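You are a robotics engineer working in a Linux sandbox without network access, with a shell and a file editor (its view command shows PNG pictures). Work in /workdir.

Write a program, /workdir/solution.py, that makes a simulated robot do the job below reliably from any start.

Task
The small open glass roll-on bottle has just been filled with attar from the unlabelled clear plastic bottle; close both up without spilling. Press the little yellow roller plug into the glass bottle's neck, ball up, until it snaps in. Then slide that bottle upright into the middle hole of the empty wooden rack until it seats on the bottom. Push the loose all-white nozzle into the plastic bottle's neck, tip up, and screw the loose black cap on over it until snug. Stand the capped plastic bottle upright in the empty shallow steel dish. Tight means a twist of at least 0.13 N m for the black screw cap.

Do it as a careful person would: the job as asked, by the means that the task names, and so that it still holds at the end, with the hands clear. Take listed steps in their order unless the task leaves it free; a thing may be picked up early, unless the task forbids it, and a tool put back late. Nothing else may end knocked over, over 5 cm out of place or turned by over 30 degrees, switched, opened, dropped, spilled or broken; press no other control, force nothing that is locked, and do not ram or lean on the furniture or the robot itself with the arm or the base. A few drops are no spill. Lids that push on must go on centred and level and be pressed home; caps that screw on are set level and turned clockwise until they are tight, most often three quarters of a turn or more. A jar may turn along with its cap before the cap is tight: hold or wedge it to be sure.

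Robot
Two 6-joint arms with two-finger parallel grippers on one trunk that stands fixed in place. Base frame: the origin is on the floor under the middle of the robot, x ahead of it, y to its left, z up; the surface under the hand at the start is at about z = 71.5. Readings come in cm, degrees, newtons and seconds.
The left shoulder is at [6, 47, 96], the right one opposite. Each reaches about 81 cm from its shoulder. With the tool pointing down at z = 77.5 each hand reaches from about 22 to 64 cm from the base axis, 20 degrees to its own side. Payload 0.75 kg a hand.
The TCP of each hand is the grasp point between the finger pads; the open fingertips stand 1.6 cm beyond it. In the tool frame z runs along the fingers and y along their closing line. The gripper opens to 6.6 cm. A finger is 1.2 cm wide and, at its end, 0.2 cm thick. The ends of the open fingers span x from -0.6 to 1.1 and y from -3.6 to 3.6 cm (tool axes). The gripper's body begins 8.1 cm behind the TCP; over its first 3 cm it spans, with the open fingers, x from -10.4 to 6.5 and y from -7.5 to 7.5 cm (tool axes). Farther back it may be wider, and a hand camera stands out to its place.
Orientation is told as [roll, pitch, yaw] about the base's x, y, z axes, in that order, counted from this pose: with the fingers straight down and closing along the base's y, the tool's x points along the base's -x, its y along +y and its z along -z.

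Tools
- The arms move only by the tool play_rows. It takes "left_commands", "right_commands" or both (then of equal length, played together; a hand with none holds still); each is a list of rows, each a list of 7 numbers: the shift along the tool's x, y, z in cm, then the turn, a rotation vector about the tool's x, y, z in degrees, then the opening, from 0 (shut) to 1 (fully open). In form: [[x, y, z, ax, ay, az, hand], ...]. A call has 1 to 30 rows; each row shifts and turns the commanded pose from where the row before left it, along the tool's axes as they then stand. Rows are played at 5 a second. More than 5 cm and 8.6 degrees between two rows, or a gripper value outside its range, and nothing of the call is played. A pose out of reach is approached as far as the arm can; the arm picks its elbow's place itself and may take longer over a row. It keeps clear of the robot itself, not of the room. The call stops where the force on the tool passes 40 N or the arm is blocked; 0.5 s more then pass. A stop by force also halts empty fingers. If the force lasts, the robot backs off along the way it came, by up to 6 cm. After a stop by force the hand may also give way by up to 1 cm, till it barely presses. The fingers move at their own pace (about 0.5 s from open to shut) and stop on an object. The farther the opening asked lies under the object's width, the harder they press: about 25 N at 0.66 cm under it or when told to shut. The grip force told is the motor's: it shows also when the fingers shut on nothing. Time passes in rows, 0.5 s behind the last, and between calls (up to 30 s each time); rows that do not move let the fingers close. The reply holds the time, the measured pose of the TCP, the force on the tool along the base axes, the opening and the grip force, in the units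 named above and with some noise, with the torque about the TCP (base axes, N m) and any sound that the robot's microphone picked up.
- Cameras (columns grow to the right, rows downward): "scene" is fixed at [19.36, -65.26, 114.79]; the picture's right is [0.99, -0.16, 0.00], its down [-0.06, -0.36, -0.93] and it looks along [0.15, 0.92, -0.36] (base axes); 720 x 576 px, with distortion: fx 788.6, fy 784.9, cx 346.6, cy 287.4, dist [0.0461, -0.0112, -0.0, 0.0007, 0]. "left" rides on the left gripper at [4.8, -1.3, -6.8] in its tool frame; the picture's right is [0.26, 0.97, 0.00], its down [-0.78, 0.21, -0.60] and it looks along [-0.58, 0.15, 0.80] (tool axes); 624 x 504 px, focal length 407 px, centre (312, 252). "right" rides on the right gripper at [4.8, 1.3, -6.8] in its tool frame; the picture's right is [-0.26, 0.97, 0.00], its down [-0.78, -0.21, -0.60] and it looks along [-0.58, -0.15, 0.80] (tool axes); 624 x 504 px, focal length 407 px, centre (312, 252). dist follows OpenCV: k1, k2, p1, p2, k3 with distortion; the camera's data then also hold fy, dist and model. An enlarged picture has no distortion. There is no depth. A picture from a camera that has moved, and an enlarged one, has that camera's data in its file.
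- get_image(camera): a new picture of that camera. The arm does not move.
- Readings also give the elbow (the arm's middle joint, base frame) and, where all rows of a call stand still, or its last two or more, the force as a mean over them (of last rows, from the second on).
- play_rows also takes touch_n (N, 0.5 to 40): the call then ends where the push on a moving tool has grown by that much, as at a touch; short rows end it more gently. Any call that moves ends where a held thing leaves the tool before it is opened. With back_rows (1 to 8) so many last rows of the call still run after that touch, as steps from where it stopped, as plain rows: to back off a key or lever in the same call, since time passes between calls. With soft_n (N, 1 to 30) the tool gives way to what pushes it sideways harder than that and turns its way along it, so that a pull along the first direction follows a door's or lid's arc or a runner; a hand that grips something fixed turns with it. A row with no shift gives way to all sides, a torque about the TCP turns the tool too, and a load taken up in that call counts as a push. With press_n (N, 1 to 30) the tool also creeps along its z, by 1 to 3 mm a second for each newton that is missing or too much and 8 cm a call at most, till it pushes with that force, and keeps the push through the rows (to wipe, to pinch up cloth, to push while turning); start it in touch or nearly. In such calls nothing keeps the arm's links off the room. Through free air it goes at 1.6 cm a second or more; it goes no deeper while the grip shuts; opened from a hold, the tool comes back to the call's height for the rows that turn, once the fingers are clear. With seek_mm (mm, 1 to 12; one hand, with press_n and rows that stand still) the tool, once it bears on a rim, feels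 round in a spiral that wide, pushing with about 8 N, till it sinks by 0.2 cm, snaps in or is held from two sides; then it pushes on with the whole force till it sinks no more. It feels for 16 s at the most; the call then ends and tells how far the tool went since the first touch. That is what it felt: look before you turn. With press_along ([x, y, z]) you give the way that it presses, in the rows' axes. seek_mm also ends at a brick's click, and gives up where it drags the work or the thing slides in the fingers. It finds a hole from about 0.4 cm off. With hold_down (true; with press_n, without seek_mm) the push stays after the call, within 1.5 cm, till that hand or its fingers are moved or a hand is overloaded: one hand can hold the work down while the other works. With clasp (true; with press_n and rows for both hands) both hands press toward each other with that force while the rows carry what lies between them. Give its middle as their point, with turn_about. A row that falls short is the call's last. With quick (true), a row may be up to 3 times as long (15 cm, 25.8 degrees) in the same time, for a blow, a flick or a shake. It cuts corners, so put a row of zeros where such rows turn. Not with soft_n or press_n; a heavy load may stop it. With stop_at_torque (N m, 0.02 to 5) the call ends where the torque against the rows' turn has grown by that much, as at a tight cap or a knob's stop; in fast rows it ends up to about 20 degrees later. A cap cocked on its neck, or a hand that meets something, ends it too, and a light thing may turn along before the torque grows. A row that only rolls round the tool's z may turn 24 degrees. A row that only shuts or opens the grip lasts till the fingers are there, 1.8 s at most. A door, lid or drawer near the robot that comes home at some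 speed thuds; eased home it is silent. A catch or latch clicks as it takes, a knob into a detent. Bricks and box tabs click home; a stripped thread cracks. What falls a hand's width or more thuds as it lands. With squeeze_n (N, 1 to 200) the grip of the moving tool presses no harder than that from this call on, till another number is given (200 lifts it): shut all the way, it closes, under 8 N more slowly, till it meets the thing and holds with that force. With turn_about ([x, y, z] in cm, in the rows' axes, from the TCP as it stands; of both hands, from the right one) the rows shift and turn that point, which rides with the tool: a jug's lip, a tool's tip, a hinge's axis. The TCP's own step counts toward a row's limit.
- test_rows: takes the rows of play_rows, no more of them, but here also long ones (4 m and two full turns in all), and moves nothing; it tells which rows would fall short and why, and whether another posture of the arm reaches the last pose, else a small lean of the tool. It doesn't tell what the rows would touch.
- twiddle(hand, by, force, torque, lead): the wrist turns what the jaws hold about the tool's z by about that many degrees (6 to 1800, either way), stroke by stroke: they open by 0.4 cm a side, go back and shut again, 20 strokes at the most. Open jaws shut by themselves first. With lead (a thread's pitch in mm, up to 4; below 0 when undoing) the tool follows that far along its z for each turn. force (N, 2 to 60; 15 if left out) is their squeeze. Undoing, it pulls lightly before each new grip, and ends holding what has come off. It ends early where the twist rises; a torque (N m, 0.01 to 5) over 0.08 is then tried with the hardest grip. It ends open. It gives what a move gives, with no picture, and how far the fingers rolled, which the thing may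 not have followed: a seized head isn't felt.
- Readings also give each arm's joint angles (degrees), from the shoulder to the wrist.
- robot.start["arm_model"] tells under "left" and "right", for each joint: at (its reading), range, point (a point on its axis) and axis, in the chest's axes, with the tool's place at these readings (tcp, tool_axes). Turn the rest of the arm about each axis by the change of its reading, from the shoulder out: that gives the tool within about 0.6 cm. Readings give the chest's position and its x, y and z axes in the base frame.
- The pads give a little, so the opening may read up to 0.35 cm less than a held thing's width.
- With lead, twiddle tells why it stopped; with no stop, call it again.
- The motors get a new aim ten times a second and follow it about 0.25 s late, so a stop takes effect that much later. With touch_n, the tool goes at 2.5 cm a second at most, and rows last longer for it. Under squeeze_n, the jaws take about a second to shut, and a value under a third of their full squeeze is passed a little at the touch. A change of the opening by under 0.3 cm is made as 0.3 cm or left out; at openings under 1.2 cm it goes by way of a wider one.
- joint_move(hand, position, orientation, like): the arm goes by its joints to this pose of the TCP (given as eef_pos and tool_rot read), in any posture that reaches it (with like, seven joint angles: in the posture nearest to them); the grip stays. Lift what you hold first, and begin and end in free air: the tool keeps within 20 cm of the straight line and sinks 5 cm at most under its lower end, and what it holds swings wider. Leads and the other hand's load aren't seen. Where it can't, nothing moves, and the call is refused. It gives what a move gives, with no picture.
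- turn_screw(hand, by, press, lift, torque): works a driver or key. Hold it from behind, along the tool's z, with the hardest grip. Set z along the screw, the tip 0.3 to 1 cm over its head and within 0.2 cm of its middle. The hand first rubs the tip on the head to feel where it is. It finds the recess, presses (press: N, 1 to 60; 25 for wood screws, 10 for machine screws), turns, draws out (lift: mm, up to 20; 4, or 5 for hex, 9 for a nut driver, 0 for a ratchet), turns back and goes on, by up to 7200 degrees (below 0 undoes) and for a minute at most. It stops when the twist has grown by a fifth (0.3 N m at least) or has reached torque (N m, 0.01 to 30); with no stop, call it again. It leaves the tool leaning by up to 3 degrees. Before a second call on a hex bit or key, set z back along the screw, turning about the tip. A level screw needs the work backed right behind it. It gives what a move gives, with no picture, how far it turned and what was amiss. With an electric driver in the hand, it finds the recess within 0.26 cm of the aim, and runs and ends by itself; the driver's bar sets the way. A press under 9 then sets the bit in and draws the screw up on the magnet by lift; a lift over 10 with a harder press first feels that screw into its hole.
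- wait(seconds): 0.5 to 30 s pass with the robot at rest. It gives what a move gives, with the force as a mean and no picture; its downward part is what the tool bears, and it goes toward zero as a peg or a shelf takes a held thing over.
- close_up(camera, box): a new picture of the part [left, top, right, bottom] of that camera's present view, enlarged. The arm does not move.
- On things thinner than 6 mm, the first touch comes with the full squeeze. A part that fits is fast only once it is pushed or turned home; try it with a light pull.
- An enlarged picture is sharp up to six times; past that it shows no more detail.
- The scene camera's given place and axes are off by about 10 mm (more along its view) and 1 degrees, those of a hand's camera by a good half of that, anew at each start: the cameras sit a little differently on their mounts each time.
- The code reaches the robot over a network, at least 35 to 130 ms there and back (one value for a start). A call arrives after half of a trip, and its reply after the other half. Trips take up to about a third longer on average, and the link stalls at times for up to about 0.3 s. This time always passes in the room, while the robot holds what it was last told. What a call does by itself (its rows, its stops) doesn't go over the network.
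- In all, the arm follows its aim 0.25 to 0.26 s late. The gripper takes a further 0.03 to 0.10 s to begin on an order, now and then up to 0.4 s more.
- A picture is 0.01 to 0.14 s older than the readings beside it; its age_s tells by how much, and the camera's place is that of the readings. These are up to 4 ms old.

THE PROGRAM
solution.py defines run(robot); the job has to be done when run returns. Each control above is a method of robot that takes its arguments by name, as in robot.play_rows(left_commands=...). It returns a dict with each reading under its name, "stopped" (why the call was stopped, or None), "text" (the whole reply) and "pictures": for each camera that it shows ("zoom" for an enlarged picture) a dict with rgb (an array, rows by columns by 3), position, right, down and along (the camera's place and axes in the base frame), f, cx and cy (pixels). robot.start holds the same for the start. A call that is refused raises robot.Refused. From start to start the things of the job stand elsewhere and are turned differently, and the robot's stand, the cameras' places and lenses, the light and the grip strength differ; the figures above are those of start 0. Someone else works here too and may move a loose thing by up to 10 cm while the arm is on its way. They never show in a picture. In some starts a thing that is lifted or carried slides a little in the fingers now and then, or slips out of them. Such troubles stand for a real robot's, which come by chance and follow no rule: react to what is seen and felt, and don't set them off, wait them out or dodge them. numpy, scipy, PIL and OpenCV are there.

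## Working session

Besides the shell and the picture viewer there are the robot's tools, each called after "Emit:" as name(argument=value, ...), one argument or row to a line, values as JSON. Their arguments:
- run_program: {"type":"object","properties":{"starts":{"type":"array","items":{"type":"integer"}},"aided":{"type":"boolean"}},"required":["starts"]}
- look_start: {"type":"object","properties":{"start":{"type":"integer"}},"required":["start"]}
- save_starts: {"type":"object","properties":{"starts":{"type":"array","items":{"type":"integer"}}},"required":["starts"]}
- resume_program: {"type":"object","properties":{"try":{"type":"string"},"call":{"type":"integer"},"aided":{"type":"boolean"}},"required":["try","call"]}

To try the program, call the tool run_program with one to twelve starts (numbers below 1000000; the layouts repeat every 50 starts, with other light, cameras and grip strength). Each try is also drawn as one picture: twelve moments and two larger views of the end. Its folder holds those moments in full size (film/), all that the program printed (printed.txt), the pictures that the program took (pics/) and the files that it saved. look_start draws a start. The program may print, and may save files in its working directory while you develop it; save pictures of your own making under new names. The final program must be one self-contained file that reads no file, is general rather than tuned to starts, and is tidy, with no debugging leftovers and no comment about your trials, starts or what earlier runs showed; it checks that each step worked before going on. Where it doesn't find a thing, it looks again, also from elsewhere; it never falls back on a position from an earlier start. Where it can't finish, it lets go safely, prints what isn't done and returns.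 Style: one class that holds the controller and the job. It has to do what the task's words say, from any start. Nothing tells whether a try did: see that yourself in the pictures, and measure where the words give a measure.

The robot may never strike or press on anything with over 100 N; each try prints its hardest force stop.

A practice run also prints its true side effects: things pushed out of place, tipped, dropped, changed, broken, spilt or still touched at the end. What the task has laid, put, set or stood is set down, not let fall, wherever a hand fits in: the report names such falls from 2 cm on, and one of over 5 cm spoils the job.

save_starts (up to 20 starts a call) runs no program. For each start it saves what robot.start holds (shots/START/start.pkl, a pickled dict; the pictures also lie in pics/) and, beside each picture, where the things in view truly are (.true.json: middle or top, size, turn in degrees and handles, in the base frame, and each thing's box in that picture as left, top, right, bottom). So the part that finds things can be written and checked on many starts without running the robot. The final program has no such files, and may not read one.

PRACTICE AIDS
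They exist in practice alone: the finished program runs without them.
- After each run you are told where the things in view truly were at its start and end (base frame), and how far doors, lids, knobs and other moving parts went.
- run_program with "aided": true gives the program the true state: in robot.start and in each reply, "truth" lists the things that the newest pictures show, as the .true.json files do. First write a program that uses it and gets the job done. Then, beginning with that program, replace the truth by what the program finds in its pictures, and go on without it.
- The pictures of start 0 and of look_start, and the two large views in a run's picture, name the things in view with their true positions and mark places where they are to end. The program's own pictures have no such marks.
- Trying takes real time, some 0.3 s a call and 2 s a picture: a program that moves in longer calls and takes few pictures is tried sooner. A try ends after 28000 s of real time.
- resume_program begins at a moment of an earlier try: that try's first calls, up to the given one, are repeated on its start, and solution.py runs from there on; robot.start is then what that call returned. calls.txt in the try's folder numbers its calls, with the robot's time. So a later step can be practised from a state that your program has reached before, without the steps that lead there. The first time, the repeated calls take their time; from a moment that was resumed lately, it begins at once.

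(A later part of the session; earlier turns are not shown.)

```bash
cd /workdir && cat runs/019_start?/o.txt | sed 's/  */ /g; s/ yaw [-0-9.]*//g; s/ t [0-9.]* tip \[[^]]*\] \[[^]]*\]//; s/\] \[[^]]*\] w/] w/' | cut -c1-230
```

```text
grip F [2.2, -2.4, 0.1] w 0.85 24.9 | None plug[43.1, 10.8, 72.3] tilt 0
[0.22 0.02 2.82] 0.9115886306026533
neck [44.41 16.06 71.5 ] 0.8424953170714232
trace [ 0.05 0.01 -0.04] [ 0.04 -0.02 -0.66]
F0 [ 0.14 -0.07 -0.76] F [8.9, -6.1, 10.0] w 0.88 25.0 | None plug[44.4, 16.1, 78.2] tilt 1 glass[44.4, 16.1, 74.8] tilt 0
F2 [ 0.14 -0.1 -0.75] F [-11.0, 8.0, 10.9] w 0.88 24.8 | None plug[44.4, 16.0, 78.2] tilt 1 glass[44.4, 16.1, 74.8] tilt 0
F5 [ 0.17 -0.13 -0.76] F [-0.1, 1.8, 15.0] w 0.88 25.7 | None plug[44.5, 16.0, 78.2] tilt 1 glass[44.4, 16.1, 74.8] tilt 0
F8 [ 0.13 -0.07 -0.87] F [6.7, -2.9, 20.1] w 0.88 25.4 | None plug[44.4, 16.1, 78.1] tilt 1 glass[44.4, 16.1, 74.8] tilt 0
 TEXT heard: snap
F11 [ 0.12 -0.07 -0.9 ] F [-3.1, 3.2, 23.6] w 0.88 24.9 | None plug[44.4, 16.1, 78.1] tilt 0 glass[44.4, 16.1, 74.8] tilt 0
F14 [ 0.15 -0.06 -0.95] F [-11.8, 9.5, 25.5] w 0.88 25.0 | None plug[44.4, 16.1, 78.1] tilt 0 glass[44.4, 16.1, 74.8] tilt 0
F17 [ 0.16 -0.07 -0.96] F [-9.7, 6.1, 32.5] w 0.88 25.2 | None plug[44.4, 16.1, 78.1] tilt 0 glass[44.4, 16.1, 74.8] tilt 0
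F20 [ 0.18 -0.08 -0.97] F [-1.6, 0.8, 38.5] w 0.88 25.0 | None plug[44.4, 16.1, 78.1] tilt 0 glass[44.4, 16.1, 74.8] tilt 0
end F [-0.5, -0.6, -8.6] w 2.98 0.0 | None plug[44.4, 16.1, 78.1] tilt 0 glass[44.4, 16.1, 74.8] tilt 0
bottle F [0.4, -1.1, 2.5] w 1.7 17.0 | None glass[44.5, 16.0, 74.8] tilt 1
over F [13.1, -11.0, 1.9] w 1.7 17.4 | None glass[52.9, 11.1, 78.0] tilt 1
slide [-0.04 -0.04 -0.41] F [8.4, -6.3, 4.2] w 1.7 17.5 | None glass[52.9, 10.9, 77.5] tilt 1
slide [-0.14 0.04 -1.49] F [-23.1, 16.8, 3.2] w 1.7 16.8 | None glass[52.8, 11.0, 76.5] tilt 1
slide [ 0.26 -0.24 -2.36] F [-26.5, 19.5, 1.8] w 1.7 17.1 | None glass[53.2, 10.7, 75.6] tilt 1
slide [ 0.18 -0.15 -2.36] F [28.0, -21.6, -3.0] w 1.7 16.9 | None glass[53.2, 10.8, 75.6] tilt 1
racked F [-6.9, 4.7, -6.6] w 3.5 0.1 | None glass[53.1, 10.9, 75.6] tilt 0 plug[53.1, 10.9, 78.9] tilt 0
grip F [4.6, -6.0, -1.4] w 0.54 24.8 | None nozzle[37.9, 14.9, 72.6] tilt 0
[0.17 0. 3.18] 0.5288001135539367
neck [30.75 6.19 71.5 ] 0.8689154380189156
trace [ 0.12 -0.16 0.1 ] [ 0.05 -0.22 -0.04] [ 0.06 -0.09 -0.1 ] [-0.03 0.18 -0.42]
F0 [-0.03 0.15 -0.66] F [-1.0, 1.7, 4.4] w 0.54 25.1 | None nozzle[30.6, 6.4, 81.1] tilt 5 plastic[30.7, 6.3, 76.1] tilt 1
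F0 [-0.01 0.09 -0.83] F [1.5, -3.1, 5.7] w 0.54 24.9 | None nozzle[30.6, 6.3, 80.9] tilt 4 plastic[30.7, 6.2, 76.1] tilt 1
F2 [ 0.06 0.02 -0.97] F [-7.0, 11.1, 7.1] w 0.54 25.0 | None nozzle[30.7, 6.2, 80.8] tilt 3 plastic[30.7, 6.2, 76.1] tilt 1
F5 [ 0.1 -0.11 -1. ] F [3.9, -6.6, 15.7] w 0.54 25.0 | None nozzle[30.7, 6.1, 80.8] tilt 2 plastic[30.7, 6.1, 76.1] tilt 0
F8 [ 0.14 -0.13 -1.1 ] F [5.5, -5.7, 19.9] w 0.54 25.2 | None nozzle[30.7, 6.1, 80.7] tilt 0 plastic[30.7, 6.1, 76.1] tilt 0
 TEXT heard: snap
F11 [ 0.14 -0.13 -1.11] F [0.0, -2.0, 24.9] w 0.54 24.9 | None nozzle[30.7, 6.1, 80.7] tilt 0 plastic[30.7, 6.1, 76.1] tilt 0
F14 [ 0.15 -0.13 -1.11] F [5.0, -7.9, 26.2] w 0.54 25.3 | None nozzle[30.7, 6.1, 80.7] tilt 0 plastic[30.7, 6.1, 76.1] tilt 0
F17 [ 0.15 -0.15 -1.12] F [-2.5, 1.2, 30.6] w 0.54 25.1 | None nozzle[30.7, 6.1, 80.7] tilt 0 plastic[30.7, 6.1, 76.1] tilt 0
F20 [ 0.15 -0.14 -1.14] F [-8.4, 12.2, 30.3] w 0.54 24.9 | None nozzle[30.7, 6.1, 80.7] tilt 0 plastic[30.7, 6.1, 76.1] tilt 0
end F [0.8, -0.3, -8.4] w 3.05 0.0 | None nozzle[30.7, 6.1, 80.7] tilt 0 plastic[30.7, 6.1, 76.1] tilt 0
grip F [-2.8, 3.7, 3.6] w 0.84 33.0 | None plug[38.0, 11.0, 72.3] tilt 0
[0.32 0.02 2.69] 0.813684161492935
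neck [31.44 4.3 71.5 ] 0.8129673548037578
trace [-0.06 0.1 0.08] [ 0.02 0.03 -0.44]
F0 [ 0.01 0.07 -0.61] F [1.9, -3.3, 5.1] w 0.84 32.8 | None plug[31.4, 4.4, 78.3] tilt 0 glass[31.4, 4.3, 74.8] tilt 1
F2 [ 0.01 0.06 -0.66] F [-3.6, 3.8, 8.6] w 0.84 33.4 | None plug[31.4, 4.4, 78.2] tilt 0 glass[31.4, 4.3, 74.8] tilt 1
F5 [ 0.02 -0.03 -0.68] F [4.0, -7.6, 16.5] w 0.84 33.1 | None plug[31.4, 4.3, 78.2] tilt 0 glass[31.4, 4.2, 74.8] tilt 0
F8 [ 0.04 -0.02 -0.68] F [0.1, 0.3, 17.6] w 0.84 33.1 | None plug[31.4, 4.2, 78.2] tilt 0 glass[31.4, 4.2, 74.8] tilt 0
F11 [-0.02 -0.06 -0.84] F [-5.8, 7.2, 19.6] w 0.84 32.5 | None plug[31.4, 4.3, 78.1] tilt 0 glass[31.4, 4.3, 74.8] tilt 0
 TEXT heard: snap
F14 [-0.01 -0.07 -0.85] F [-9.1, 14.4, 25.0] w 0.87 33.4 | None plug[31.4, 4.2, 78.1] tilt 0 glass[31.4, 4.3, 74.8] tilt 0
F17 [ 0.01 -0.08 -0.85] F [-6.5, 10.0, 31.4] w 0.87 32.9 | None plug[31.4, 4.2, 78.1] tilt 0 glass[31.4, 4.2, 74.8] tilt 0
F20 [ 0.02 -0.08 -0.86] F [3.0, -6.8, 37.8] w 0.87 32.8 | None plug[31.4, 4.2, 78.1] tilt 0 glass[31.4, 4.2, 74.8] tilt 0
end F [-0.2, 0.7, -8.3] w 2.96 0.3 | None plug[31.4, 4.2, 78.1] tilt 0 glass[31.4, 4.2, 74.8] tilt 0
bottle F [0.8, -2.1, 4.9] w 1.74 19.1 | None glass[31.5, 4.3, 74.8] tilt 0
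over F [-9.5, 7.2, 2.9] w 1.74 20.1 | None glass[48.0, 11.1, 78.3] tilt 1
slide [ 0.25 -0.04 0. ] F [4.6, -3.9, 9.2] w 1.74 19.5 | None glass[48.2, 11.0, 77.9] tilt 1
slide [ 0.39 -0.3 -0.06] F [-11.0, 9.6, 14.4] w 1.71 19.2 | None glass[48.3, 10.8, 77.9] tilt 1
slide [ 0.78 -0.69 -0.21] F [-12.4, 9.8, 23.6] w 1.71 18.1 | None glass[48.5, 10.6, 78.0] tilt 5
slide [ 0.31 -0.27 -1.9 ] F [-5.0, 4.6, 24.5] w 1.71 18.2 | None glass[47.9, 11.1, 77.8] tilt 8
racked F [-1.9, 1.4, -8.0] w 3.51 0.1 | None glass[40.3, 12.0, 72.4] tilt 90 plug[37.0, 12.6, 72.4] tilt 90
grip F [8.2, -9.1, -1.2] w 0.49 33.0 | None nozzle[33.1, 14.9, 72.7] tilt 1
[0.46 0.01 3.34] 0.35366768781464686
neck [28.35 -2.34 71.5 ] 0.887947255086899
trace [-0. -0.14 -0.04] [ 0.07 -0.19 -0.09] [-0.07 0.09 -0.45]
F0 [-0.05 0.05 -0.49] F [-4.3, 9.5, 5.5] w 0.49 32.6 | None nozzle[28.3, -2.4, 81.3] tilt 14 plastic[28.4, -2.6, 76.1] tilt 0
F0 [-0.04 0.01 -0.48] F [-0.1, -0.4, 8.4] w 0.49 32.8 | None nozzle[28.4, -2.5, 81.3] tilt 14 plastic[28.4, -2.6, 76.1] tilt 0
F2 [-0.01 -0.03 -0.59] F [-7.3, 17.6, 5.8] w 0.49 32.7 | None nozzle[28.4, -2.5, 81.2] tilt 12 plastic[28.5, -2.6, 76.1] tilt 0
F5 [ 0.01 -0.08 -0.63] F [0.9, -2.2, 14.0] w 0.49 33.5 | None nozzle[28.4, -2.5, 81.2] tilt 11 plastic[28.5, -2.6, 76.1] tilt 0
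F8 [ 0.03 -0.11 -1.09] F [2.8, -8.8, 15.1] w 0.49 32.6 | None nozzle[28.4, -2.5, 80.7] tilt 1 plastic[28.4, -2.5, 76.1] tilt 1
 TEXT heard: snap
F11 [ 0.1 -0.18 -1.12] F [1.9, -1.4, 20.3] w 0.49 32.9 | None nozzle[28.4, -2.5, 80.7] tilt 0 plastic[28.4, -2.5, 76.1] tilt 0
F14 [ 0.1 -0.19 -1.12] F [-2.2, 4.9, 23.2] w 0.49 32.5 | None nozzle[28.4, -2.5, 80.7] tilt 0 plastic[28.4, -2.5, 76.1] tilt 0
F17 [ 0.11 -0.18 -1.12] F [4.7, -9.8, 29.9] w 0.46 33.1 | None nozzle[28.4, -2.5, 80.7] tilt 0 plastic[28.4, -2.5, 76.1] tilt 0
F20 [ 0.09 -0.2 -1.13] F [-2.2, 3.6, -0.4] w 0.49 33.2 | stopped in row 3 (left hand): the force on the tool passed its limit at 40 N (the readings are from after the stop); the commanded pose is now the measured one nozzle[28.4, 
 TEXT stops so far: 1, the hardest at 40 N / stopped in row 3 (left hand): the force on the tool passed its limit at 40 N (the readings are from after the stop); the commanded pose is now the measured one
end F [0.4, 0.2, -7.2] w 2.99 0.1 | None nozzle[29.1, -3.6, 80.7] tilt 0 plastic[29.1, -3.6, 76.1] tilt 0
 TEXT stops so far: 1, the hardest at 40 N
```

```bash
cd /workdir && ls -la && ls dev runs
```

```text
total 5432
drwxr-xr-x  7 agent agent    4096 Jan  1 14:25 .
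drwxr-xr-x 22 root  root     4096 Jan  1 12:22 ..
drwxr-xr-x  3 agent agent    4096 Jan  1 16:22 dev
-rw-r--r--  1 agent agent 1714932 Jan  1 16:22 m1.png
-rw-r--r--  1 agent agent 3798148 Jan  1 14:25 m2.png
-rw-r--r--  1 agent agent     689 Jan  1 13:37 mont.py
drwxr-xr-x  2 agent agent    4096 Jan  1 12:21 pics
drwxr-xr-x 25 agent agent    4096 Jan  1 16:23 runs
drwxr-xr-x 52 agent agent    4096 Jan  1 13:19 shots
-rw-r--r--  1 agent agent    1206 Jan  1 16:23 solution.py
drwxr-xr-x  3 agent agent    4096 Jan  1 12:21 start0
-rw-r--r--  1 agent agent     625 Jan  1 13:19 tab.py
dev:
__pycache__
a1.py
a2.py
a3.py
a4.py
a5.py
a6.py
a7.py
a8.py
a9.py
cal.py
cal_0.pkl
cal_2.pkl
ex.py
lib.py
mot.py
truepose.py
vis.py

runs:
004_start0
005_start0
005_start2
006_start0
007_start0
008_start0
009_start0
010_start0
011_start0
012_start0
012_start2
013_start0
014_start0
015_start0
015_start2
016_start0
016_start2
017_start0
017_start2
018_start0
018_start2
019_start0
019_start2
```

```bash
cd /workdir && cat dev/lib.py dev/mot.py dev/ex.py
```

```text
import numpy as np, pickle, json
from scipy.spatial.transform import Rotation as Rot
np.set_printoptions(precision=2,suppress=True,linewidth=200)
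R0=np.diag([-1.,1.,-1.])
J6=[0,1,3,4,5,6]
def rot(rpy): return Rot.from_euler('xyz',rpy,degrees=True).as_matrix()@R0
def rpy(R): return Rot.from_matrix(R@R0.T).as_euler('xyz',degrees=True)
def rv(v): return Rot.from_rotvec(v).as_matrix()
def logR(R): return Rot.from_matrix(R).as_rotvec()
def unit(v): v=np.asarray(v,float); return v/np.linalg.norm(v)
def ortho(M):
    u,_,vt=np.linalg.svd(M); return u@vt
class Chain:
    def __init__(s,start,h):
        m=start['arm_model'][h]; c=np.array(start['chest position'])
        c=np.array([0,0,96.0])
        s.at=np.radians(np.array(m['at'])[J6]); s.pt=np.array(m['point'])[J6]+c
        s.ax=np.array([unit(a) for a in np.array(m['axis'])[J6]])
        s.tcp=np.array(m['tcp'])+c; s.R=ortho(np.array(m['tool_axes']).T)
        s.lim=np.radians(np.array(m['range'])[J6])
    def fk(s,q,full=False):
        R=np.eye(3);t=np.zeros(3);P=[];A=[]
        for i in range(6):
            P.append(R@s.pt[i]+t);A.append(R@s.ax[i])
            Ri=rv(s.ax[i]*(q[i]-s.at[i]))
            t=t+R@(s.pt[i]-Ri@s.pt[i]);R=R@Ri
        p=R@s.tcp+t
        if not full: return p,R@s.R
        P=np.array(P);A=np.array(A)
        return p,R@s.R,np.vstack([np.cross(A,p-P).T,A.T]),P,A
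    def ik(s,p,R,q):
        q=np.array(q,float)
        for _ in range(60):
            pp,RR,J,_,_=s.fk(q,True)
            e=np.r_[p-pp,logR(R@RR.T)*20];J=J*np.r_[1,1,1,20,20,20][:,None]
            if np.abs(e).max()<1e-4: break
            d=np.linalg.solve(J.T@J+1e-2*np.eye(6),J.T@e)
            q+=d*min(1,0.3/np.abs(d).max())
        return q,np.linalg.norm(e)
def joints(r,h): return np.radians(np.array(r[h+'_joint angles'])[J6])
def pose(r,h): return np.array(r[h+'_eef_pos']),rot(r[h+'_tool_rot'])
def camR(p): return ortho(np.array([p['right'],p['down'],p['along']]).T)
def rows_to(p0,Ra,p,R,g,step=3,rstep=8,n=None):
    r=logR(Ra.T@R)
    if n is None: n=max(1,int(np.ceil(max(np.linalg.norm(p-p0)/step,np.degrees(np.linalg.norm(r))/rstep))))
    rows=[];Rc=Ra
    for i in range(n):
        rows.append([float(x) for x in list(Rc.T@((p-p0)/n))+list(np.degrees(r/n))+[g]]);Rc=Rc@rv(r/n)
    return rows
class Dev:
    def __init__(s,robot):
        s.robot=robot;st=robot.start;s.log=[];s.r=st
        s.ch={h:Chain(st,h) for h in('left','right')} if 'arm_model' in st else None
        s.cmd={h:[np.array(st[h+'_eef_pos']),R0.copy()] for h in('left','right')}
        s.g={'left':1.,'right':1.}
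        s.T={t['name']:t for t in st.get('truth',[])}
    def rec(s,kind,r,**kw):
        if 'time' in r: s.r=r
        s.log.append(dict(kind=kind,r=r,cmd={h:[a.copy() for a in v] for h,v in s.cmd.items()},last={k:v for k,v in s.r.items() if k!='pictures'},**kw))
        return r
    def go(s,h,p,R,g=None,step=3,rstep=8,n=None,hold=0,v=True,**kw):
        p=np.array(p,float)
        if g is not None: s.g[h]=g
        rows=rows_to(*s.cmd[h],p,R,s.g[h],step,rstep,n)+[[0,0,0,0,0,0,s.g[h]]]*hold
        for i in range(0,len(rows),30):
            r=s.robot.play_rows(**{h+'_commands':rows[i:i+30]},**kw)
        s.cmd[h]=[p,R]
        s.rec('go',r,h=h)
        if v: print('go',h,p,rpy(R).round(1),'->',r[h+'_eef_pos'],r[h+'_tool_rot'],r[h+'_wrist_force'],r[h+'_grip_width'],r['time'],r['stopped'])
        return r
    def jm(s,h,p,R,**kw):
        r=s.robot.joint_move(hand=h,position=[float(x) for x in p],orientation=[float(x) for x in rpy(R)],**kw)
        s.cmd[h]=[np.array(p,float),R]; s.rec('jm',r,h=h)
        print('jm',h,np.array(p),rpy(R).round(1),'->',r[h+'_eef_pos'],r[h+'_tool_rot'],r[h+'_wrist_force'],r['time'],r['stopped'])
        return r
    def wait(s,t=0.5): return s.rec('wait',s.robot.wait(seconds=t))
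    def pic(s,c): return s.rec('pic',s.robot.get_image(camera=c),h=c)['pictures'][c]
    def zoom(s,c,box): return s.rec('zoom',s.robot.close_up(camera=c,box=[int(b) for b in box]),h=c)['pictures']['zoom']
    def save(s): pickle.dump(dict(start=s.robot.start,log=s.log),open('log.pkl','wb'))
def tilt(yaw,lean=0,az=None):
    """tool yawed by yaw, fingers leaning by lean towards azimuth az (default: yaw)."""
    az=yaw if az is None else az
    a=np.radians(az)
    return rv(np.array([np.sin(a),-np.cos(a),0])*np.radians(lean))@rot([0,0,yaw])
def project(pic,P,pos=None,R=None):
    R=camR(pic) if R is None else R; pos=np.array(pic['position']) if pos is None else pos
    c=(np.asarray(P,float)-pos)@R
    return np.stack([pic['cx']+pic['f']*c[...,0]/c[...,2],pic['cy']+pic['f']*c[...,1]/c[...,2]],-1)
import sys; sys.path.insert(0,'/workdir/dev')
from cal import *
import itertools
DM={(0,'left'):[-0.005,-0.076,-0.105],(0,'right'):[0.047,0.091,0.091],(2,'left'):[0.006,0.041,-0.058],(2,'right'):[-0.079,-0.048,0.09]}
TIP=np.array([.31,0,1.68])
SUB=[list(c) for n in range(1,7) for c in itertools.combinations(range(6),n)]
class Arm:
    band=np.radians([.1,1.1,.3,.2,.2,.22]);noise=np.radians([.06,.13,.2,.1,.12,.12])
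    def __init__(s,d,h,start):
        s.d=d;s.h=h;s.C=Cal(d.robot.start if 'arm_model' in d.robot.start else d.st0,h,pickle.load(open(f'/workdir/dev/cal_{start}.pkl','rb'))[h]);s.ch=s.C.ch;s.off=-np.array(DM[start,h])
        s.q=s.C.qread(d.r);s.qc=s.ch.ik(*d.cmd[h],s.q)[0];s.mid=np.radians([0,-1.3,-.35,0,0,0]);s.g=1.;s.n=0
    def tool(s,q=None):
        p,R=s.C.tool(s.q if q is None else q);return p+R@s.off,R
    def at(s,pt=TIP): p,R=s.tool();return p+R@pt
    def play(s,Q,**kw):
        rows=[];cur=s.ch.fk(s.qc)
        for q in Q:
            nx=s.ch.fk(q);rows+=rows_to(*cur,*nx,s.g,step=4,rstep=8);cur=nx
        for i in range(0,len(rows),30):
            r=s.d.robot.play_rows(**{s.h+'_commands':rows[i:i+30]},**kw);s.d.rec('q',r,h=s.h,qc=Q[-1].copy());s.n+=1
            if r['stopped']: break
        s.qc=Q[-1].copy();s.q=s.C.qread(r);return r
    def step(s,dq,active=None,n=1,hold=0,**kw):
        active=np.abs(dq)>1e-6 if active is None else active
        sg=np.sign(dq);rest=np.clip(s.qc-s.q-s.mid,-.6*s.band,.6*s.band)
        lag=s.mid+np.where(active,sg*s.band,rest);q0=s.q.copy()
        r=s.play([q0+dq*(i+1)/n+lag for i in range(n)]+[q0+dq+lag]*hold,**kw)
        if not r['stopped']: s.mid+=np.where(active,.6*(s.qc-s.q-lag),0)
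        return r
    def move(s,p,R,pt=TIP,speed=2.,**kw):
        p0,R1=s.tool();a=p0+R1@pt;w=logR(R@R1.T);p=np.array(p,float)
        n=max(1,int(np.ceil(max(np.linalg.norm(p-a)/speed,np.degrees(np.linalg.norm(w))/6))));Q=[s.q]
        for i in range(1,n+1):
            Ri=rv(w*i/n)@R1;q,e=s.C.solve(a+(p-a)*i/n-Ri@(pt+s.off),Ri,Q[-1]);Q.append(q)
        Q=np.array(Q);lag=s.mid+s.band*np.clip(np.diff(Q,axis=0)/1e-3,-1,1)
        r=s.play(list(Q[1:]+lag)+[Q[-1]+lag[-1]]*(n>2),**kw)
        if not r['stopped']: s.mid+=.6*(s.qc-s.q-lag[-1])
        return r
    def servo(s,p,R,pt=TIP,tol=.03,tolz=.08,tolr=1.2,tries=12,out=None):
        p=np.array(p,float)
        for k in range(tries+1):
            p0,R1=s.tool();a=p0+R1@pt;e=np.r_[p-a,logR(R@R1.T)]
            if out: print('    e',e[:3],np.degrees(e[3:]),file=out)
            if k==tries or (np.hypot(*e[:2])<tol and abs(e[2])<tolz and np.degrees(np.linalg.norm(e[3:]))<tolr): break
            _,_,J,_,_=s.ch.fk(s.q,True);J=J.copy();J[:3]+=np.cross(J[3:].T,R1@pt).T
            W=1/np.r_[tol,tol,tolz,[np.radians(tolr)*.8]*3];A=J*W[:,None];b=e*W;best=None
            for S in SUB:
                x=np.linalg.lstsq(A[:,S],b,rcond=None)[0];c=((A[:,S]@x-b)**2).sum()+.25*((A[:,S]*s.noise[S])**2).sum()
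                if best is None or c<best[0]: best=(c,S,x)
            dq=np.zeros(6);dq[best[1]]=best[2];q0=s.q.copy();s.step(dq)
            if out: print('      want',np.degrees(dq),'got',np.degrees(s.q-q0),'mid',np.degrees(s.mid),file=out)
        return k,e
    def grip(s,w,**kw):
        s.g=w/6.6;return s.play([s.qc],**kw)
    K=np.array([150,160,290,45,48,80.])
    def torque(s):
        r=s.d.r;h=s.h;p,Rt,J,P,Ax=s.ch.fk(s.q,True)
        F=np.array(r.get(h+'_mean force',r[h+'_wrist_force']));M=np.array(r[h+'_moment'])
        return np.r_[(np.cross(Ax,P[4]-P)@F/100)[:3],(Ax@M)[3:]]
    def push(s,p,R,F,pt=TIP,n=2,hold=1,**kw):
        """aim at p with a downward force F on top of the friction."""
        qr=s.C.solve(np.array(p)-R@(pt+s.off),R,s.q)[0];_,R1,J,_,_=s.ch.fk(qr,True);J=J.copy();J[:3]+=np.cross(J[3:].T,R1@pt).T
        dn=np.linalg.solve(J,[0,0,-1,0,0,0]);lag=s.mid+s.band*np.clip(dn/5e-3,-1,1)
        qc=qr+lag+J[2]*-F/100/s.K
        return s.play([s.qc+(qc-s.qc)*(i+1)/n for i in range(n)]+[qc]*hold,**kw)
    def aim(s,p,R,F,pt,q,down=1.):
        qr=s.C.solve(np.array(p)-R@(pt+s.off),R,q)[0];_,R1,J,_,_=s.ch.fk(qr,True);J=J.copy();J[:3]+=np.cross(J[3:].T,R1@pt).T
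        dn=np.linalg.solve(J,[0,0,-1,0,0,0])
        return qr+s.mid+down*s.band*np.clip(dn/5e-3,-1,1)*[0,1,0,0,0,0]+J[2]*-F/100/s.K
import sys; sys.path.insert(0,'/workdir/dev')
from mot import *
from PIL import Image
NM={'plug':'roller plug','glass':'roll-on bottle','rack':'bottle rack','nozzle':'white nozzle','plastic':'plain plastic bottle','cap':'black screw cap','dish':'steel drip dish'}
class Ex(Dev):
    def __init__(s,robot,start=None):
        super().__init__(robot);s.out=open('o.txt','w');s.k=0
        if start is not None: s.st0=pickle.load(open(f'/workdir/shots/{start}/start.pkl','rb'))
    def rec(s,kind,r,**kw):
        for t in r.get('truth',[]): s.T[t['name']]=t
        return super().rec(kind,r,**kw)
    def c(s,n): return np.array(s.T[NM[n]]['centre'])
    def p(s,*a): print(*a,file=s.out,flush=True)
    def say(s,tag,a,*names,text=False):
        r=s.r;h=a.h;p,R=a.tool()
        s.p(tag,'t',r['time'],'tip',a.at(),rpy(R).round(1),'F',r[h+'_wrist_force'],r[h+'_moment'],'w',r[h+'_grip_width'],r[h+'_gripper_force'],'|',r['stopped'],
            *[f"{n}{s.T[NM[n]]['centre']} tilt {s.T[NM[n]].get('tilt')} yaw {s.T[NM[n]].get('yaw')}" for n in names])
        L=[l for l in r['text'].split('\n') if not l.startswith(('left_','right_','time','chest','truth','left joints','right joints'))]
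        if any(L): s.p('     TEXT',' / '.join(L)[:600])
    def shot(s,tag,cam,P=None,size=8):
        pic=s.pic(cam)
        if P is not None:
            u=project(pic,P);w=size*pic['f']/np.linalg.norm(np.array(P)-pic['position'])/2;H,W=pic['rgb'].shape[:2]
            w=min(w,H/2);u=np.clip(u,[w*1.25,w],[W-w*1.25,H-w]);pic=s.zoom(cam,[u[0]-w*1.25,u[1]-w,u[0]+w*1.25,u[1]+w])
        s.k+=1;Image.fromarray(pic['rgb']).save(f'v{s.k:02d}_{tag}.png');return pic
```

```bash
cd /workdir && cat dev/cal.py dev/vis.py solution.py
```

```text
import sys; sys.path.insert(0,'/workdir/dev')
from lib import *
from scipy.optimize import least_squares
class Cal:
    def __init__(s,st,h,x=None):
        s.ch=Chain(st,h);s.h=h;s.x=np.zeros(24) if x is None else x
        pic=st['pictures'][h];s.mR=s.ch.R.T@camR(pic);s.mp=s.ch.R.T@(pic['position']-s.ch.tcp)
    def tau(s,q):
        p,Rt,J,P,Ax=s.ch.fk(q,True)
        ms=[(1,(P[1]+P[2])/2,.8),(3,(P[2]+P[4])/2,.8),(4,P[4]+Rt[:,2]*7,.8),(5,p+Rt@[-6,0,-10],.2)]
        return np.array([sum(m*9.81*np.cross(c-P[i],[0,0,-1])@Ax[i]/100 for j,c,m in ms if j>=i) for i in range(6)])
    def tool(s,q,x=None,tau=None):
        x=s.x if x is None else x
        p,R=s.ch.fk(q+x[:6]+x[6:12]*(s.tau(q) if tau is None else tau));B=rv(x[15:18]);c=s.ch.pt[1]
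        return B@(p-c)+c+x[12:15],B@R
    def cam(s,q,x=None,tau=None):
        x=s.x if x is None else x
        p,R=s.tool(q,x,tau);return p+R@(s.mp+x[18:21]),R@rv(x[21:24])@s.mR
    def qpic(s,pic,q):
        R=camR(pic)@s.mR.T;return s.ch.ik(pic['position']-R@s.mp,R,q)[0]
    def qread(s,r): return s.ch.ik(*pose(r,s.h),joints(r,s.h))[0]
    def solve(s,p,R,q):
        pp,RR=np.array(p,float),R
        for i in range(6):
            q,e=s.ch.ik(pp,RR,q);a,b=s.tool(q);pp=pp+p-a;RR=R@b.T@RR
        return q,e
if __name__=='__main__':
  for run in sys.argv[1:]:
    st=pickle.load(open(run+'/log.pkl','rb'))['start'];A=pickle.load(open(run+'/poses.pkl','rb'));X={}
    for h in('left','right'):
        C=Cal(st,h);D=[(C.qpic(pic,joints(r,h)),pos,R) for hh,r,cmd,pic,(pos,R),res in A if hh==h][:22]
        D=[d+(C.tau(d[0]),) for d in D]
        sig=np.r_[np.radians([2]*6),np.radians([.01,.1,.1,.5,.5,1]),[.5]*3,np.radians([.5]*3),[.5]*3,np.radians([.5]*3)]
        def f(x):
            o=[]
            for q,pos,R,t in D:
                a,b=C.cam(q,x,t);o.append(np.r_[(a-pos)/.03,logR(b@R.T)/.001])
            return np.r_[np.concatenate(o),x/sig]
        r=least_squares(f,np.zeros(24));x=X[h]=r.x;e=r.fun[:-24].reshape(-1,6)
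        print(run,h,e.std(0),'\n  off',np.degrees(x[:6]),'sag',np.degrees(x[6:12]),'base',x[12:15],np.degrees(x[15:18]),'mount',x[18:21],np.degrees(x[21:]))
    pickle.dump(X,open('/workdir/dev/cal_%s.pkl'%run.split('start')[-1],'wb'))
import sys; sys.path.insert(0,'/workdir/dev')
from cal import *
import cv2
from scipy.ndimage import map_coordinates as mc
class View:
    def __init__(s,pic,pos,R):
        s.rgb=pic['rgb'];s.f=pic['f'];s.c=np.array([pic['cx'],pic['cy']])-.5;s.pos=pos;s.R=R
    def px(s,P):
        c=(np.asarray(P,float)-s.pos)@s.R;return s.c+s.f*c[...,:2]/c[...,2:]
def views(run,S,kinds=('zoom',)):
    D=pickle.load(open(run+'/log.pkl','rb'));st=D['start'];X=pickle.load(open(f'/workdir/dev/cal_{S}.pkl','rb'));out=[]
    for e in D['log']:
        if e['kind'] in kinds and e['h']!='scene':
            h=e['h'];C=Cal(st,h,X[h]);pic=e['r']['pictures']['zoom' if e['kind']=='zoom' else h]
            v=View(pic,*C.cam(C.qpic(pic,joints(e['last'],h))));v.T={t['name']:t for t in e['r'].get('truth',[])};v.last=e['last'];v.h=h;out.append(v)
    return out
def ringpts(v,c,r,z,a,A=np.eye(3)):
    """a: angle from the side that faces the camera"""
    d=A.T@(v.pos-c);a=np.radians(a)+np.arctan2(d[1],d[0])
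    return c+np.stack([r*np.cos(a),r*np.sin(a),z+0*a],-1)@A.T
def channel(v,name):
    f=v.rgb.astype(np.float32)
    if name=='yellow': return np.clip((np.minimum(f[...,0],f[...,1])-f[...,2])/(f.max(2)+25)*255,0,255)
    if name=='white': return np.maximum(f.min(2)-150,0)*2
    return f[...,2] if name=='blue' else f.mean(2)
def grad(v,name,sg):
    k=(name,sg);c=v.__dict__.setdefault('cache',{})
    if k not in c:
        g=cv2.GaussianBlur(channel(v,name),(0,0),sg);c[k]=np.dstack([cv2.Sobel(g,cv2.CV_32F,1,0),cv2.Sobel(g,cv2.CV_32F,0,1)])*(sg*2.5/8)
    return c[k]
def sample(im,u):
    sh=u.shape[:-1];u=u.reshape(-1,2).astype(np.float32);n=len(u);m=-(-n//1024)*1024;uu=np.zeros((m,2),np.float32);uu[:n]=u
    o=cv2.remap(im,uu.reshape(-1,1024,2),None,cv2.INTER_LINEAR,borderMode=cv2.BORDER_CONSTANT)
    return o.reshape((m,)+im.shape[2:])[:n].reshape(sh+im.shape[2:])
def outline(v,rings,c,A=np.eye(3),step=6):
    out=[]
    for r,z,a0,a1,ch,pol in rings:
        a=np.arange(a0,a1+.1,step);P=ringpts(v,c,r,z,a,A);u=v.px(P);t=v.px(ringpts(v,c,r,z,a+1,A))-u
        n=np.c_[t[:,1],-t[:,0]];n/=np.linalg.norm(n,axis=1)[:,None];n*=np.sign(((v.px(ringpts(v,c,r*1.02,z,a,A))-u)*n).sum(1))[:,None]
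        out.append((P,n*-pol,ch))
    return out
def score(v,O,shifts,sg,g0=25,mask=None):
    s=0
    for P,n,ch in O:
        u=v.px(P[None]+shifts[:,None]);e=np.tanh((sample(grad(v,ch,sg),u)*n).sum(-1)/g0)
        if mask is not None: e=e*(1-sample(mask,u))
        s=s+e.sum(1)
    return s/sum(len(o[0]) for o in O)
def grid(h,st,hz=0,sz=1):
    t=np.arange(-h,h+1e-9,st);return np.stack(np.meshgrid(t,t,np.arange(-hz,hz+1e-9,sz)),-1).reshape(-1,3)
def find(v,rings,c,h=.4,hz=0,mask=None,A=np.eye(3)):
    c=np.array(c,float);ray=(c+[0,0,rings[0][1]]-v.pos);px=np.linalg.norm(ray)/v.f;ray/=ray[2]
    for sg,hh,st,z,sz in((3,h,3*px,hz,max(hz/3,1e-3)),(1.5,4*px,px,hz/2,max(hz/6,1e-3)),(1.2,px,px/4,hz/6,max(hz/18,1e-3))):
        G=grid(hh,st,z,sz);G=G*[1,1,0]+G[:,2:]*ray;s=score(v,outline(v,rings,c,A),G,sg,mask=mask);c=c+G[s.argmax()]
    return c,s.max()
def draw(v,rings,c,A=np.eye(3),im=None):
    im=v.rgb.copy() if im is None else im
    for P,n,ch in outline(v,rings,c,A):
        for u in v.px(P): cv2.circle(im,(int(u[0]*16),int(u[1]*16)),20,(255,0,0),-1,cv2.LINE_AA,4)
    return im
GLASS=[(.655,6.57,100,260,'blue',1),(.5,6.6,-180,174,'blue',-1)]
PLUG=[(.36,1.45,-180,174,'yellow',-1),(.42,1.45,120,240,'yellow',1),(.62,.72,-70,70,'yellow',1)]
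NOZZLE=[(1.,1.27,-180,174,'grey',1),(.12,2.15,-180,168,'grey',-1)]
PLASTIC=[(1.2,7.8,-70,70,'white',1),(1.0,7.75,120,240,'white',-1)]
def learn(VV,name,rings,free_z=()):
    from scipy.optimize import minimize
    rings=[list(r) for r in rings]
    for it in range(3):
        C=[find(v,rings,np.r_[v.T[name]['centre'][:2],71.5]) for v in VV]
        for k,r in enumerate(rings):
            best=(-9,)
            for dr in np.arange(-.05,.051,.005):
              for dz in (np.arange(-.15,.151,.025) if k in free_z else [0]):
                rr=[(r[0]+dr,r[1]+dz,*r[2:])];s=np.mean([score(v,outline(v,rr,c),np.zeros((1,3)),1.2)[0] for v,(c,_) in zip(VV,C)])
                if s>best[0]: best=(s,dr,dz)
            r[0]=round(r[0]+best[1],3);r[1]=round(r[1]+best[2],3)
            if it==2: print('  ',r,round(best[0],2))
    for v,(c,s) in zip(VV,C): print(name,c-np.r_[v.T[name]['centre'][:2],71.5],round(s,2),'free z',find(v,rings,c,.1,.3)[0]-c)
    return rings,C
GLASS=[(.665,6.6,100,260,'blue',1),(.505,6.63,-180,174,'blue',-1)]
PLUG=[(.36,1.5,-180,174,'yellow',-1),(.43,1.5,120,240,'yellow',1)]
NOZZLE=[(.985,1.27,-180,174,'grey',1),(.12,2.175,-180,168,'grey',-1)]
PLASTIC=[(1.185,7.95,-70,70,'white',1),(.985,7.9,120,240,'white',-1)]
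def look(d,a,tag,P,size):
    """zoom on P with the calibrated camera"""
    h=a.h;pos,R=a.C.cam(a.q);c=(np.array(P)-pos)@R;u=np.array([312,252])+407.1*c[:2]/c[2];w=max(size*407.1/np.linalg.norm(c)/2,42);u=np.clip(u,[w*1.24,w],[624-w*1.24,504-w])
    pic=d.zoom(h,[u[0]-w*1.238,u[1]-w,u[0]+w*1.238,u[1]+w]);a.q=a.C.qpic(pic,a.q);v=View(pic,*a.C.cam(a.q));v.tag=tag;return v
def keep(d,v,*L):
    from PIL import Image
    im=None
    for rings,c in L: im=draw(v,rings,c,im=im)
    d.k+=1;Image.fromarray(im).save(f'v{d.k:02d}_{v.tag}.png')
GLASS=[(.665,6.57,100,260,'blue',1),(.505,6.6,-180,174,'blue',-1)]
PLUG=[(.36,1.35,-180,174,'yellow',-1),(.43,1.35,120,240,'yellow',1),(.62,.76,-40,40,'yellow',1)]
def pick(d,a,name,rings,R,z,w=3.):
    pl=d.c(name);a.move([pl[0],pl[1],84],R);a.grip(w)
    a.move([pl[0],pl[1],z+2.5],R);a.servo([pl[0],pl[1],z+1.5],R,tol=.06,tolz=.3)
    a.move([pl[0],pl[1],z+.15],R,speed=.5);a.servo([pl[0],pl[1],z],R,tol=.06,tolz=.06)
    a.grip(0);d.wait(.5);v=look(d,a,'grip',pl,3.5);c,s=find(v,rings,np.r_[pl[:2],71.5]);keep(d,v,(rings,c));p,R1=a.tool();pt=R1.T@(c-p);d.say('grip',a,name);d.p(pt,s);return pt
def insert(d,a,names,rings,H,R,pt,FF,size=3.5):
    g=np.r_[d.c(names[1])[:2],71.5]
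    a.move(np.r_[a.at(pt)[:2],84],R,pt);a.move(g+[0,0,H+3],R,pt)
    a.move(g+[0,0,H+1]-R[:,0]*size*.3,R,pt);d.wait(.5);v=look(d,a,'neck',g+[0,0,H],size);g,s=find(v,rings,g,.3);keep(d,v,(rings,g));top=g+[0,0,H];d.p('neck',g,s)
    a.move(top+[0,0,.6],R,pt,speed=.7);a.servo(top+[0,0,.35],R,pt,tol=.06,tolz=.15,tries=6)
    for i in range(3):
        a.play([a.aim(np.r_[top[:2],a.at(pt)[2]-.35],R,0,pt,a.q)]*2)
        if a.at(pt)[2]<top[2]+.16: break
    tr=[a.at(pt)-top];bias=np.zeros(3)
    for i in range(6):
        if tr[-1][2]<-.3: break
        tg=top+[0,0,-.35]+bias
        a.play([a.aim(tg,R@rv([0,0,np.radians(w)]),0,pt,a.q) for w in (7,14,21,14,7,0,-7,-14,-21,-14,-7,0)]);tr.append(a.at(pt)-top);bias[:2]-=.5*(a.at(pt)-tg+bias)[:2]
    d.p('trace',*tr);v=look(d,a,'in',top,size);keep(d,v,(rings,g))
    for F in FF:
        a.push(np.r_[top[:2],a.at(pt)[2]-.2],R,F,pt);d.say('F%d %s'%(F,a.at(pt)-top),a,*names)
    v=look(d,a,'home',top,size);keep(d,v,(rings,g))
    a.push(np.r_[top[:2],a.at(pt)[2]],R,0,pt,n=3);a.grip(3);a.move(top+[0,0,2],R,pt,speed=1);d.wait(.5);v=look(d,a,'end',top,size);keep(d,v,(rings,g));d.say('end',a,*names);return g
import sys; sys.path.insert(0,'/workdir/dev')
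from ex import *
from vis import *
def run(robot):
    np.set_printoptions(precision=2)
    d=Ex(robot);h='left';S=0 if d.c('plug')[0]>40 else 2
    d.jm('right',[25,-45,100],R0);R=tilt(-40 if S==0 else -55);pl=d.c('plug')
    d.jm(h,[pl[0],pl[1],88],R);a=Arm(d,h,S)
    pt=pick(d,a,'plug',PLUG,R,72.56)
    g=insert(d,a,('plug','glass'),GLASS,6.6,R,pt,(0,2,5,8,11,14,17,20))
    a.move(g+[0,0,5],R,speed=1);a.servo(g+[0,0,4.],R,tol=.06,tolz=.15);a.grip(0,squeeze_n=20);d.wait(.5);d.say('bottle',a,'glass');p,R1=a.tool();pt=R1.T@(g-p)
    a.move(g+[0,0,5],R,pt);hole=np.r_[d.c('rack')[:2],74.6];R2=tilt(-40);a.move(hole+[0,0,1.5],R2,pt);a.servo(hole+[0,0,.5],R2,pt,tol=.05,tolz=.2);d.say('over',a,'glass');v=look(d,a,'hole',hole,6);keep(d,v,([(.9,0,-90,90,'blue',1)],a.at(pt)))
    for z in(-.5,-1.4,-2.2,-2.5):
        a.move(hole+[0,0,z],R2,pt,speed=.5);d.say('slide %s'%(a.at(pt)-hole),a,'glass')
    a.grip(3.5,squeeze_n=200);a.move(hole+[0,0,4],R2,pt,speed=1);d.say('racked',a,'glass','plug')
    pt=pick(d,a,'nozzle',NOZZLE,R,72.95)
    g=insert(d,a,('nozzle','plastic'),PLASTIC,9.15,R,pt,(0,0,2,5,8,11,14,17,20),5)
    a.move([25,30,95],R)
    d.save()
```

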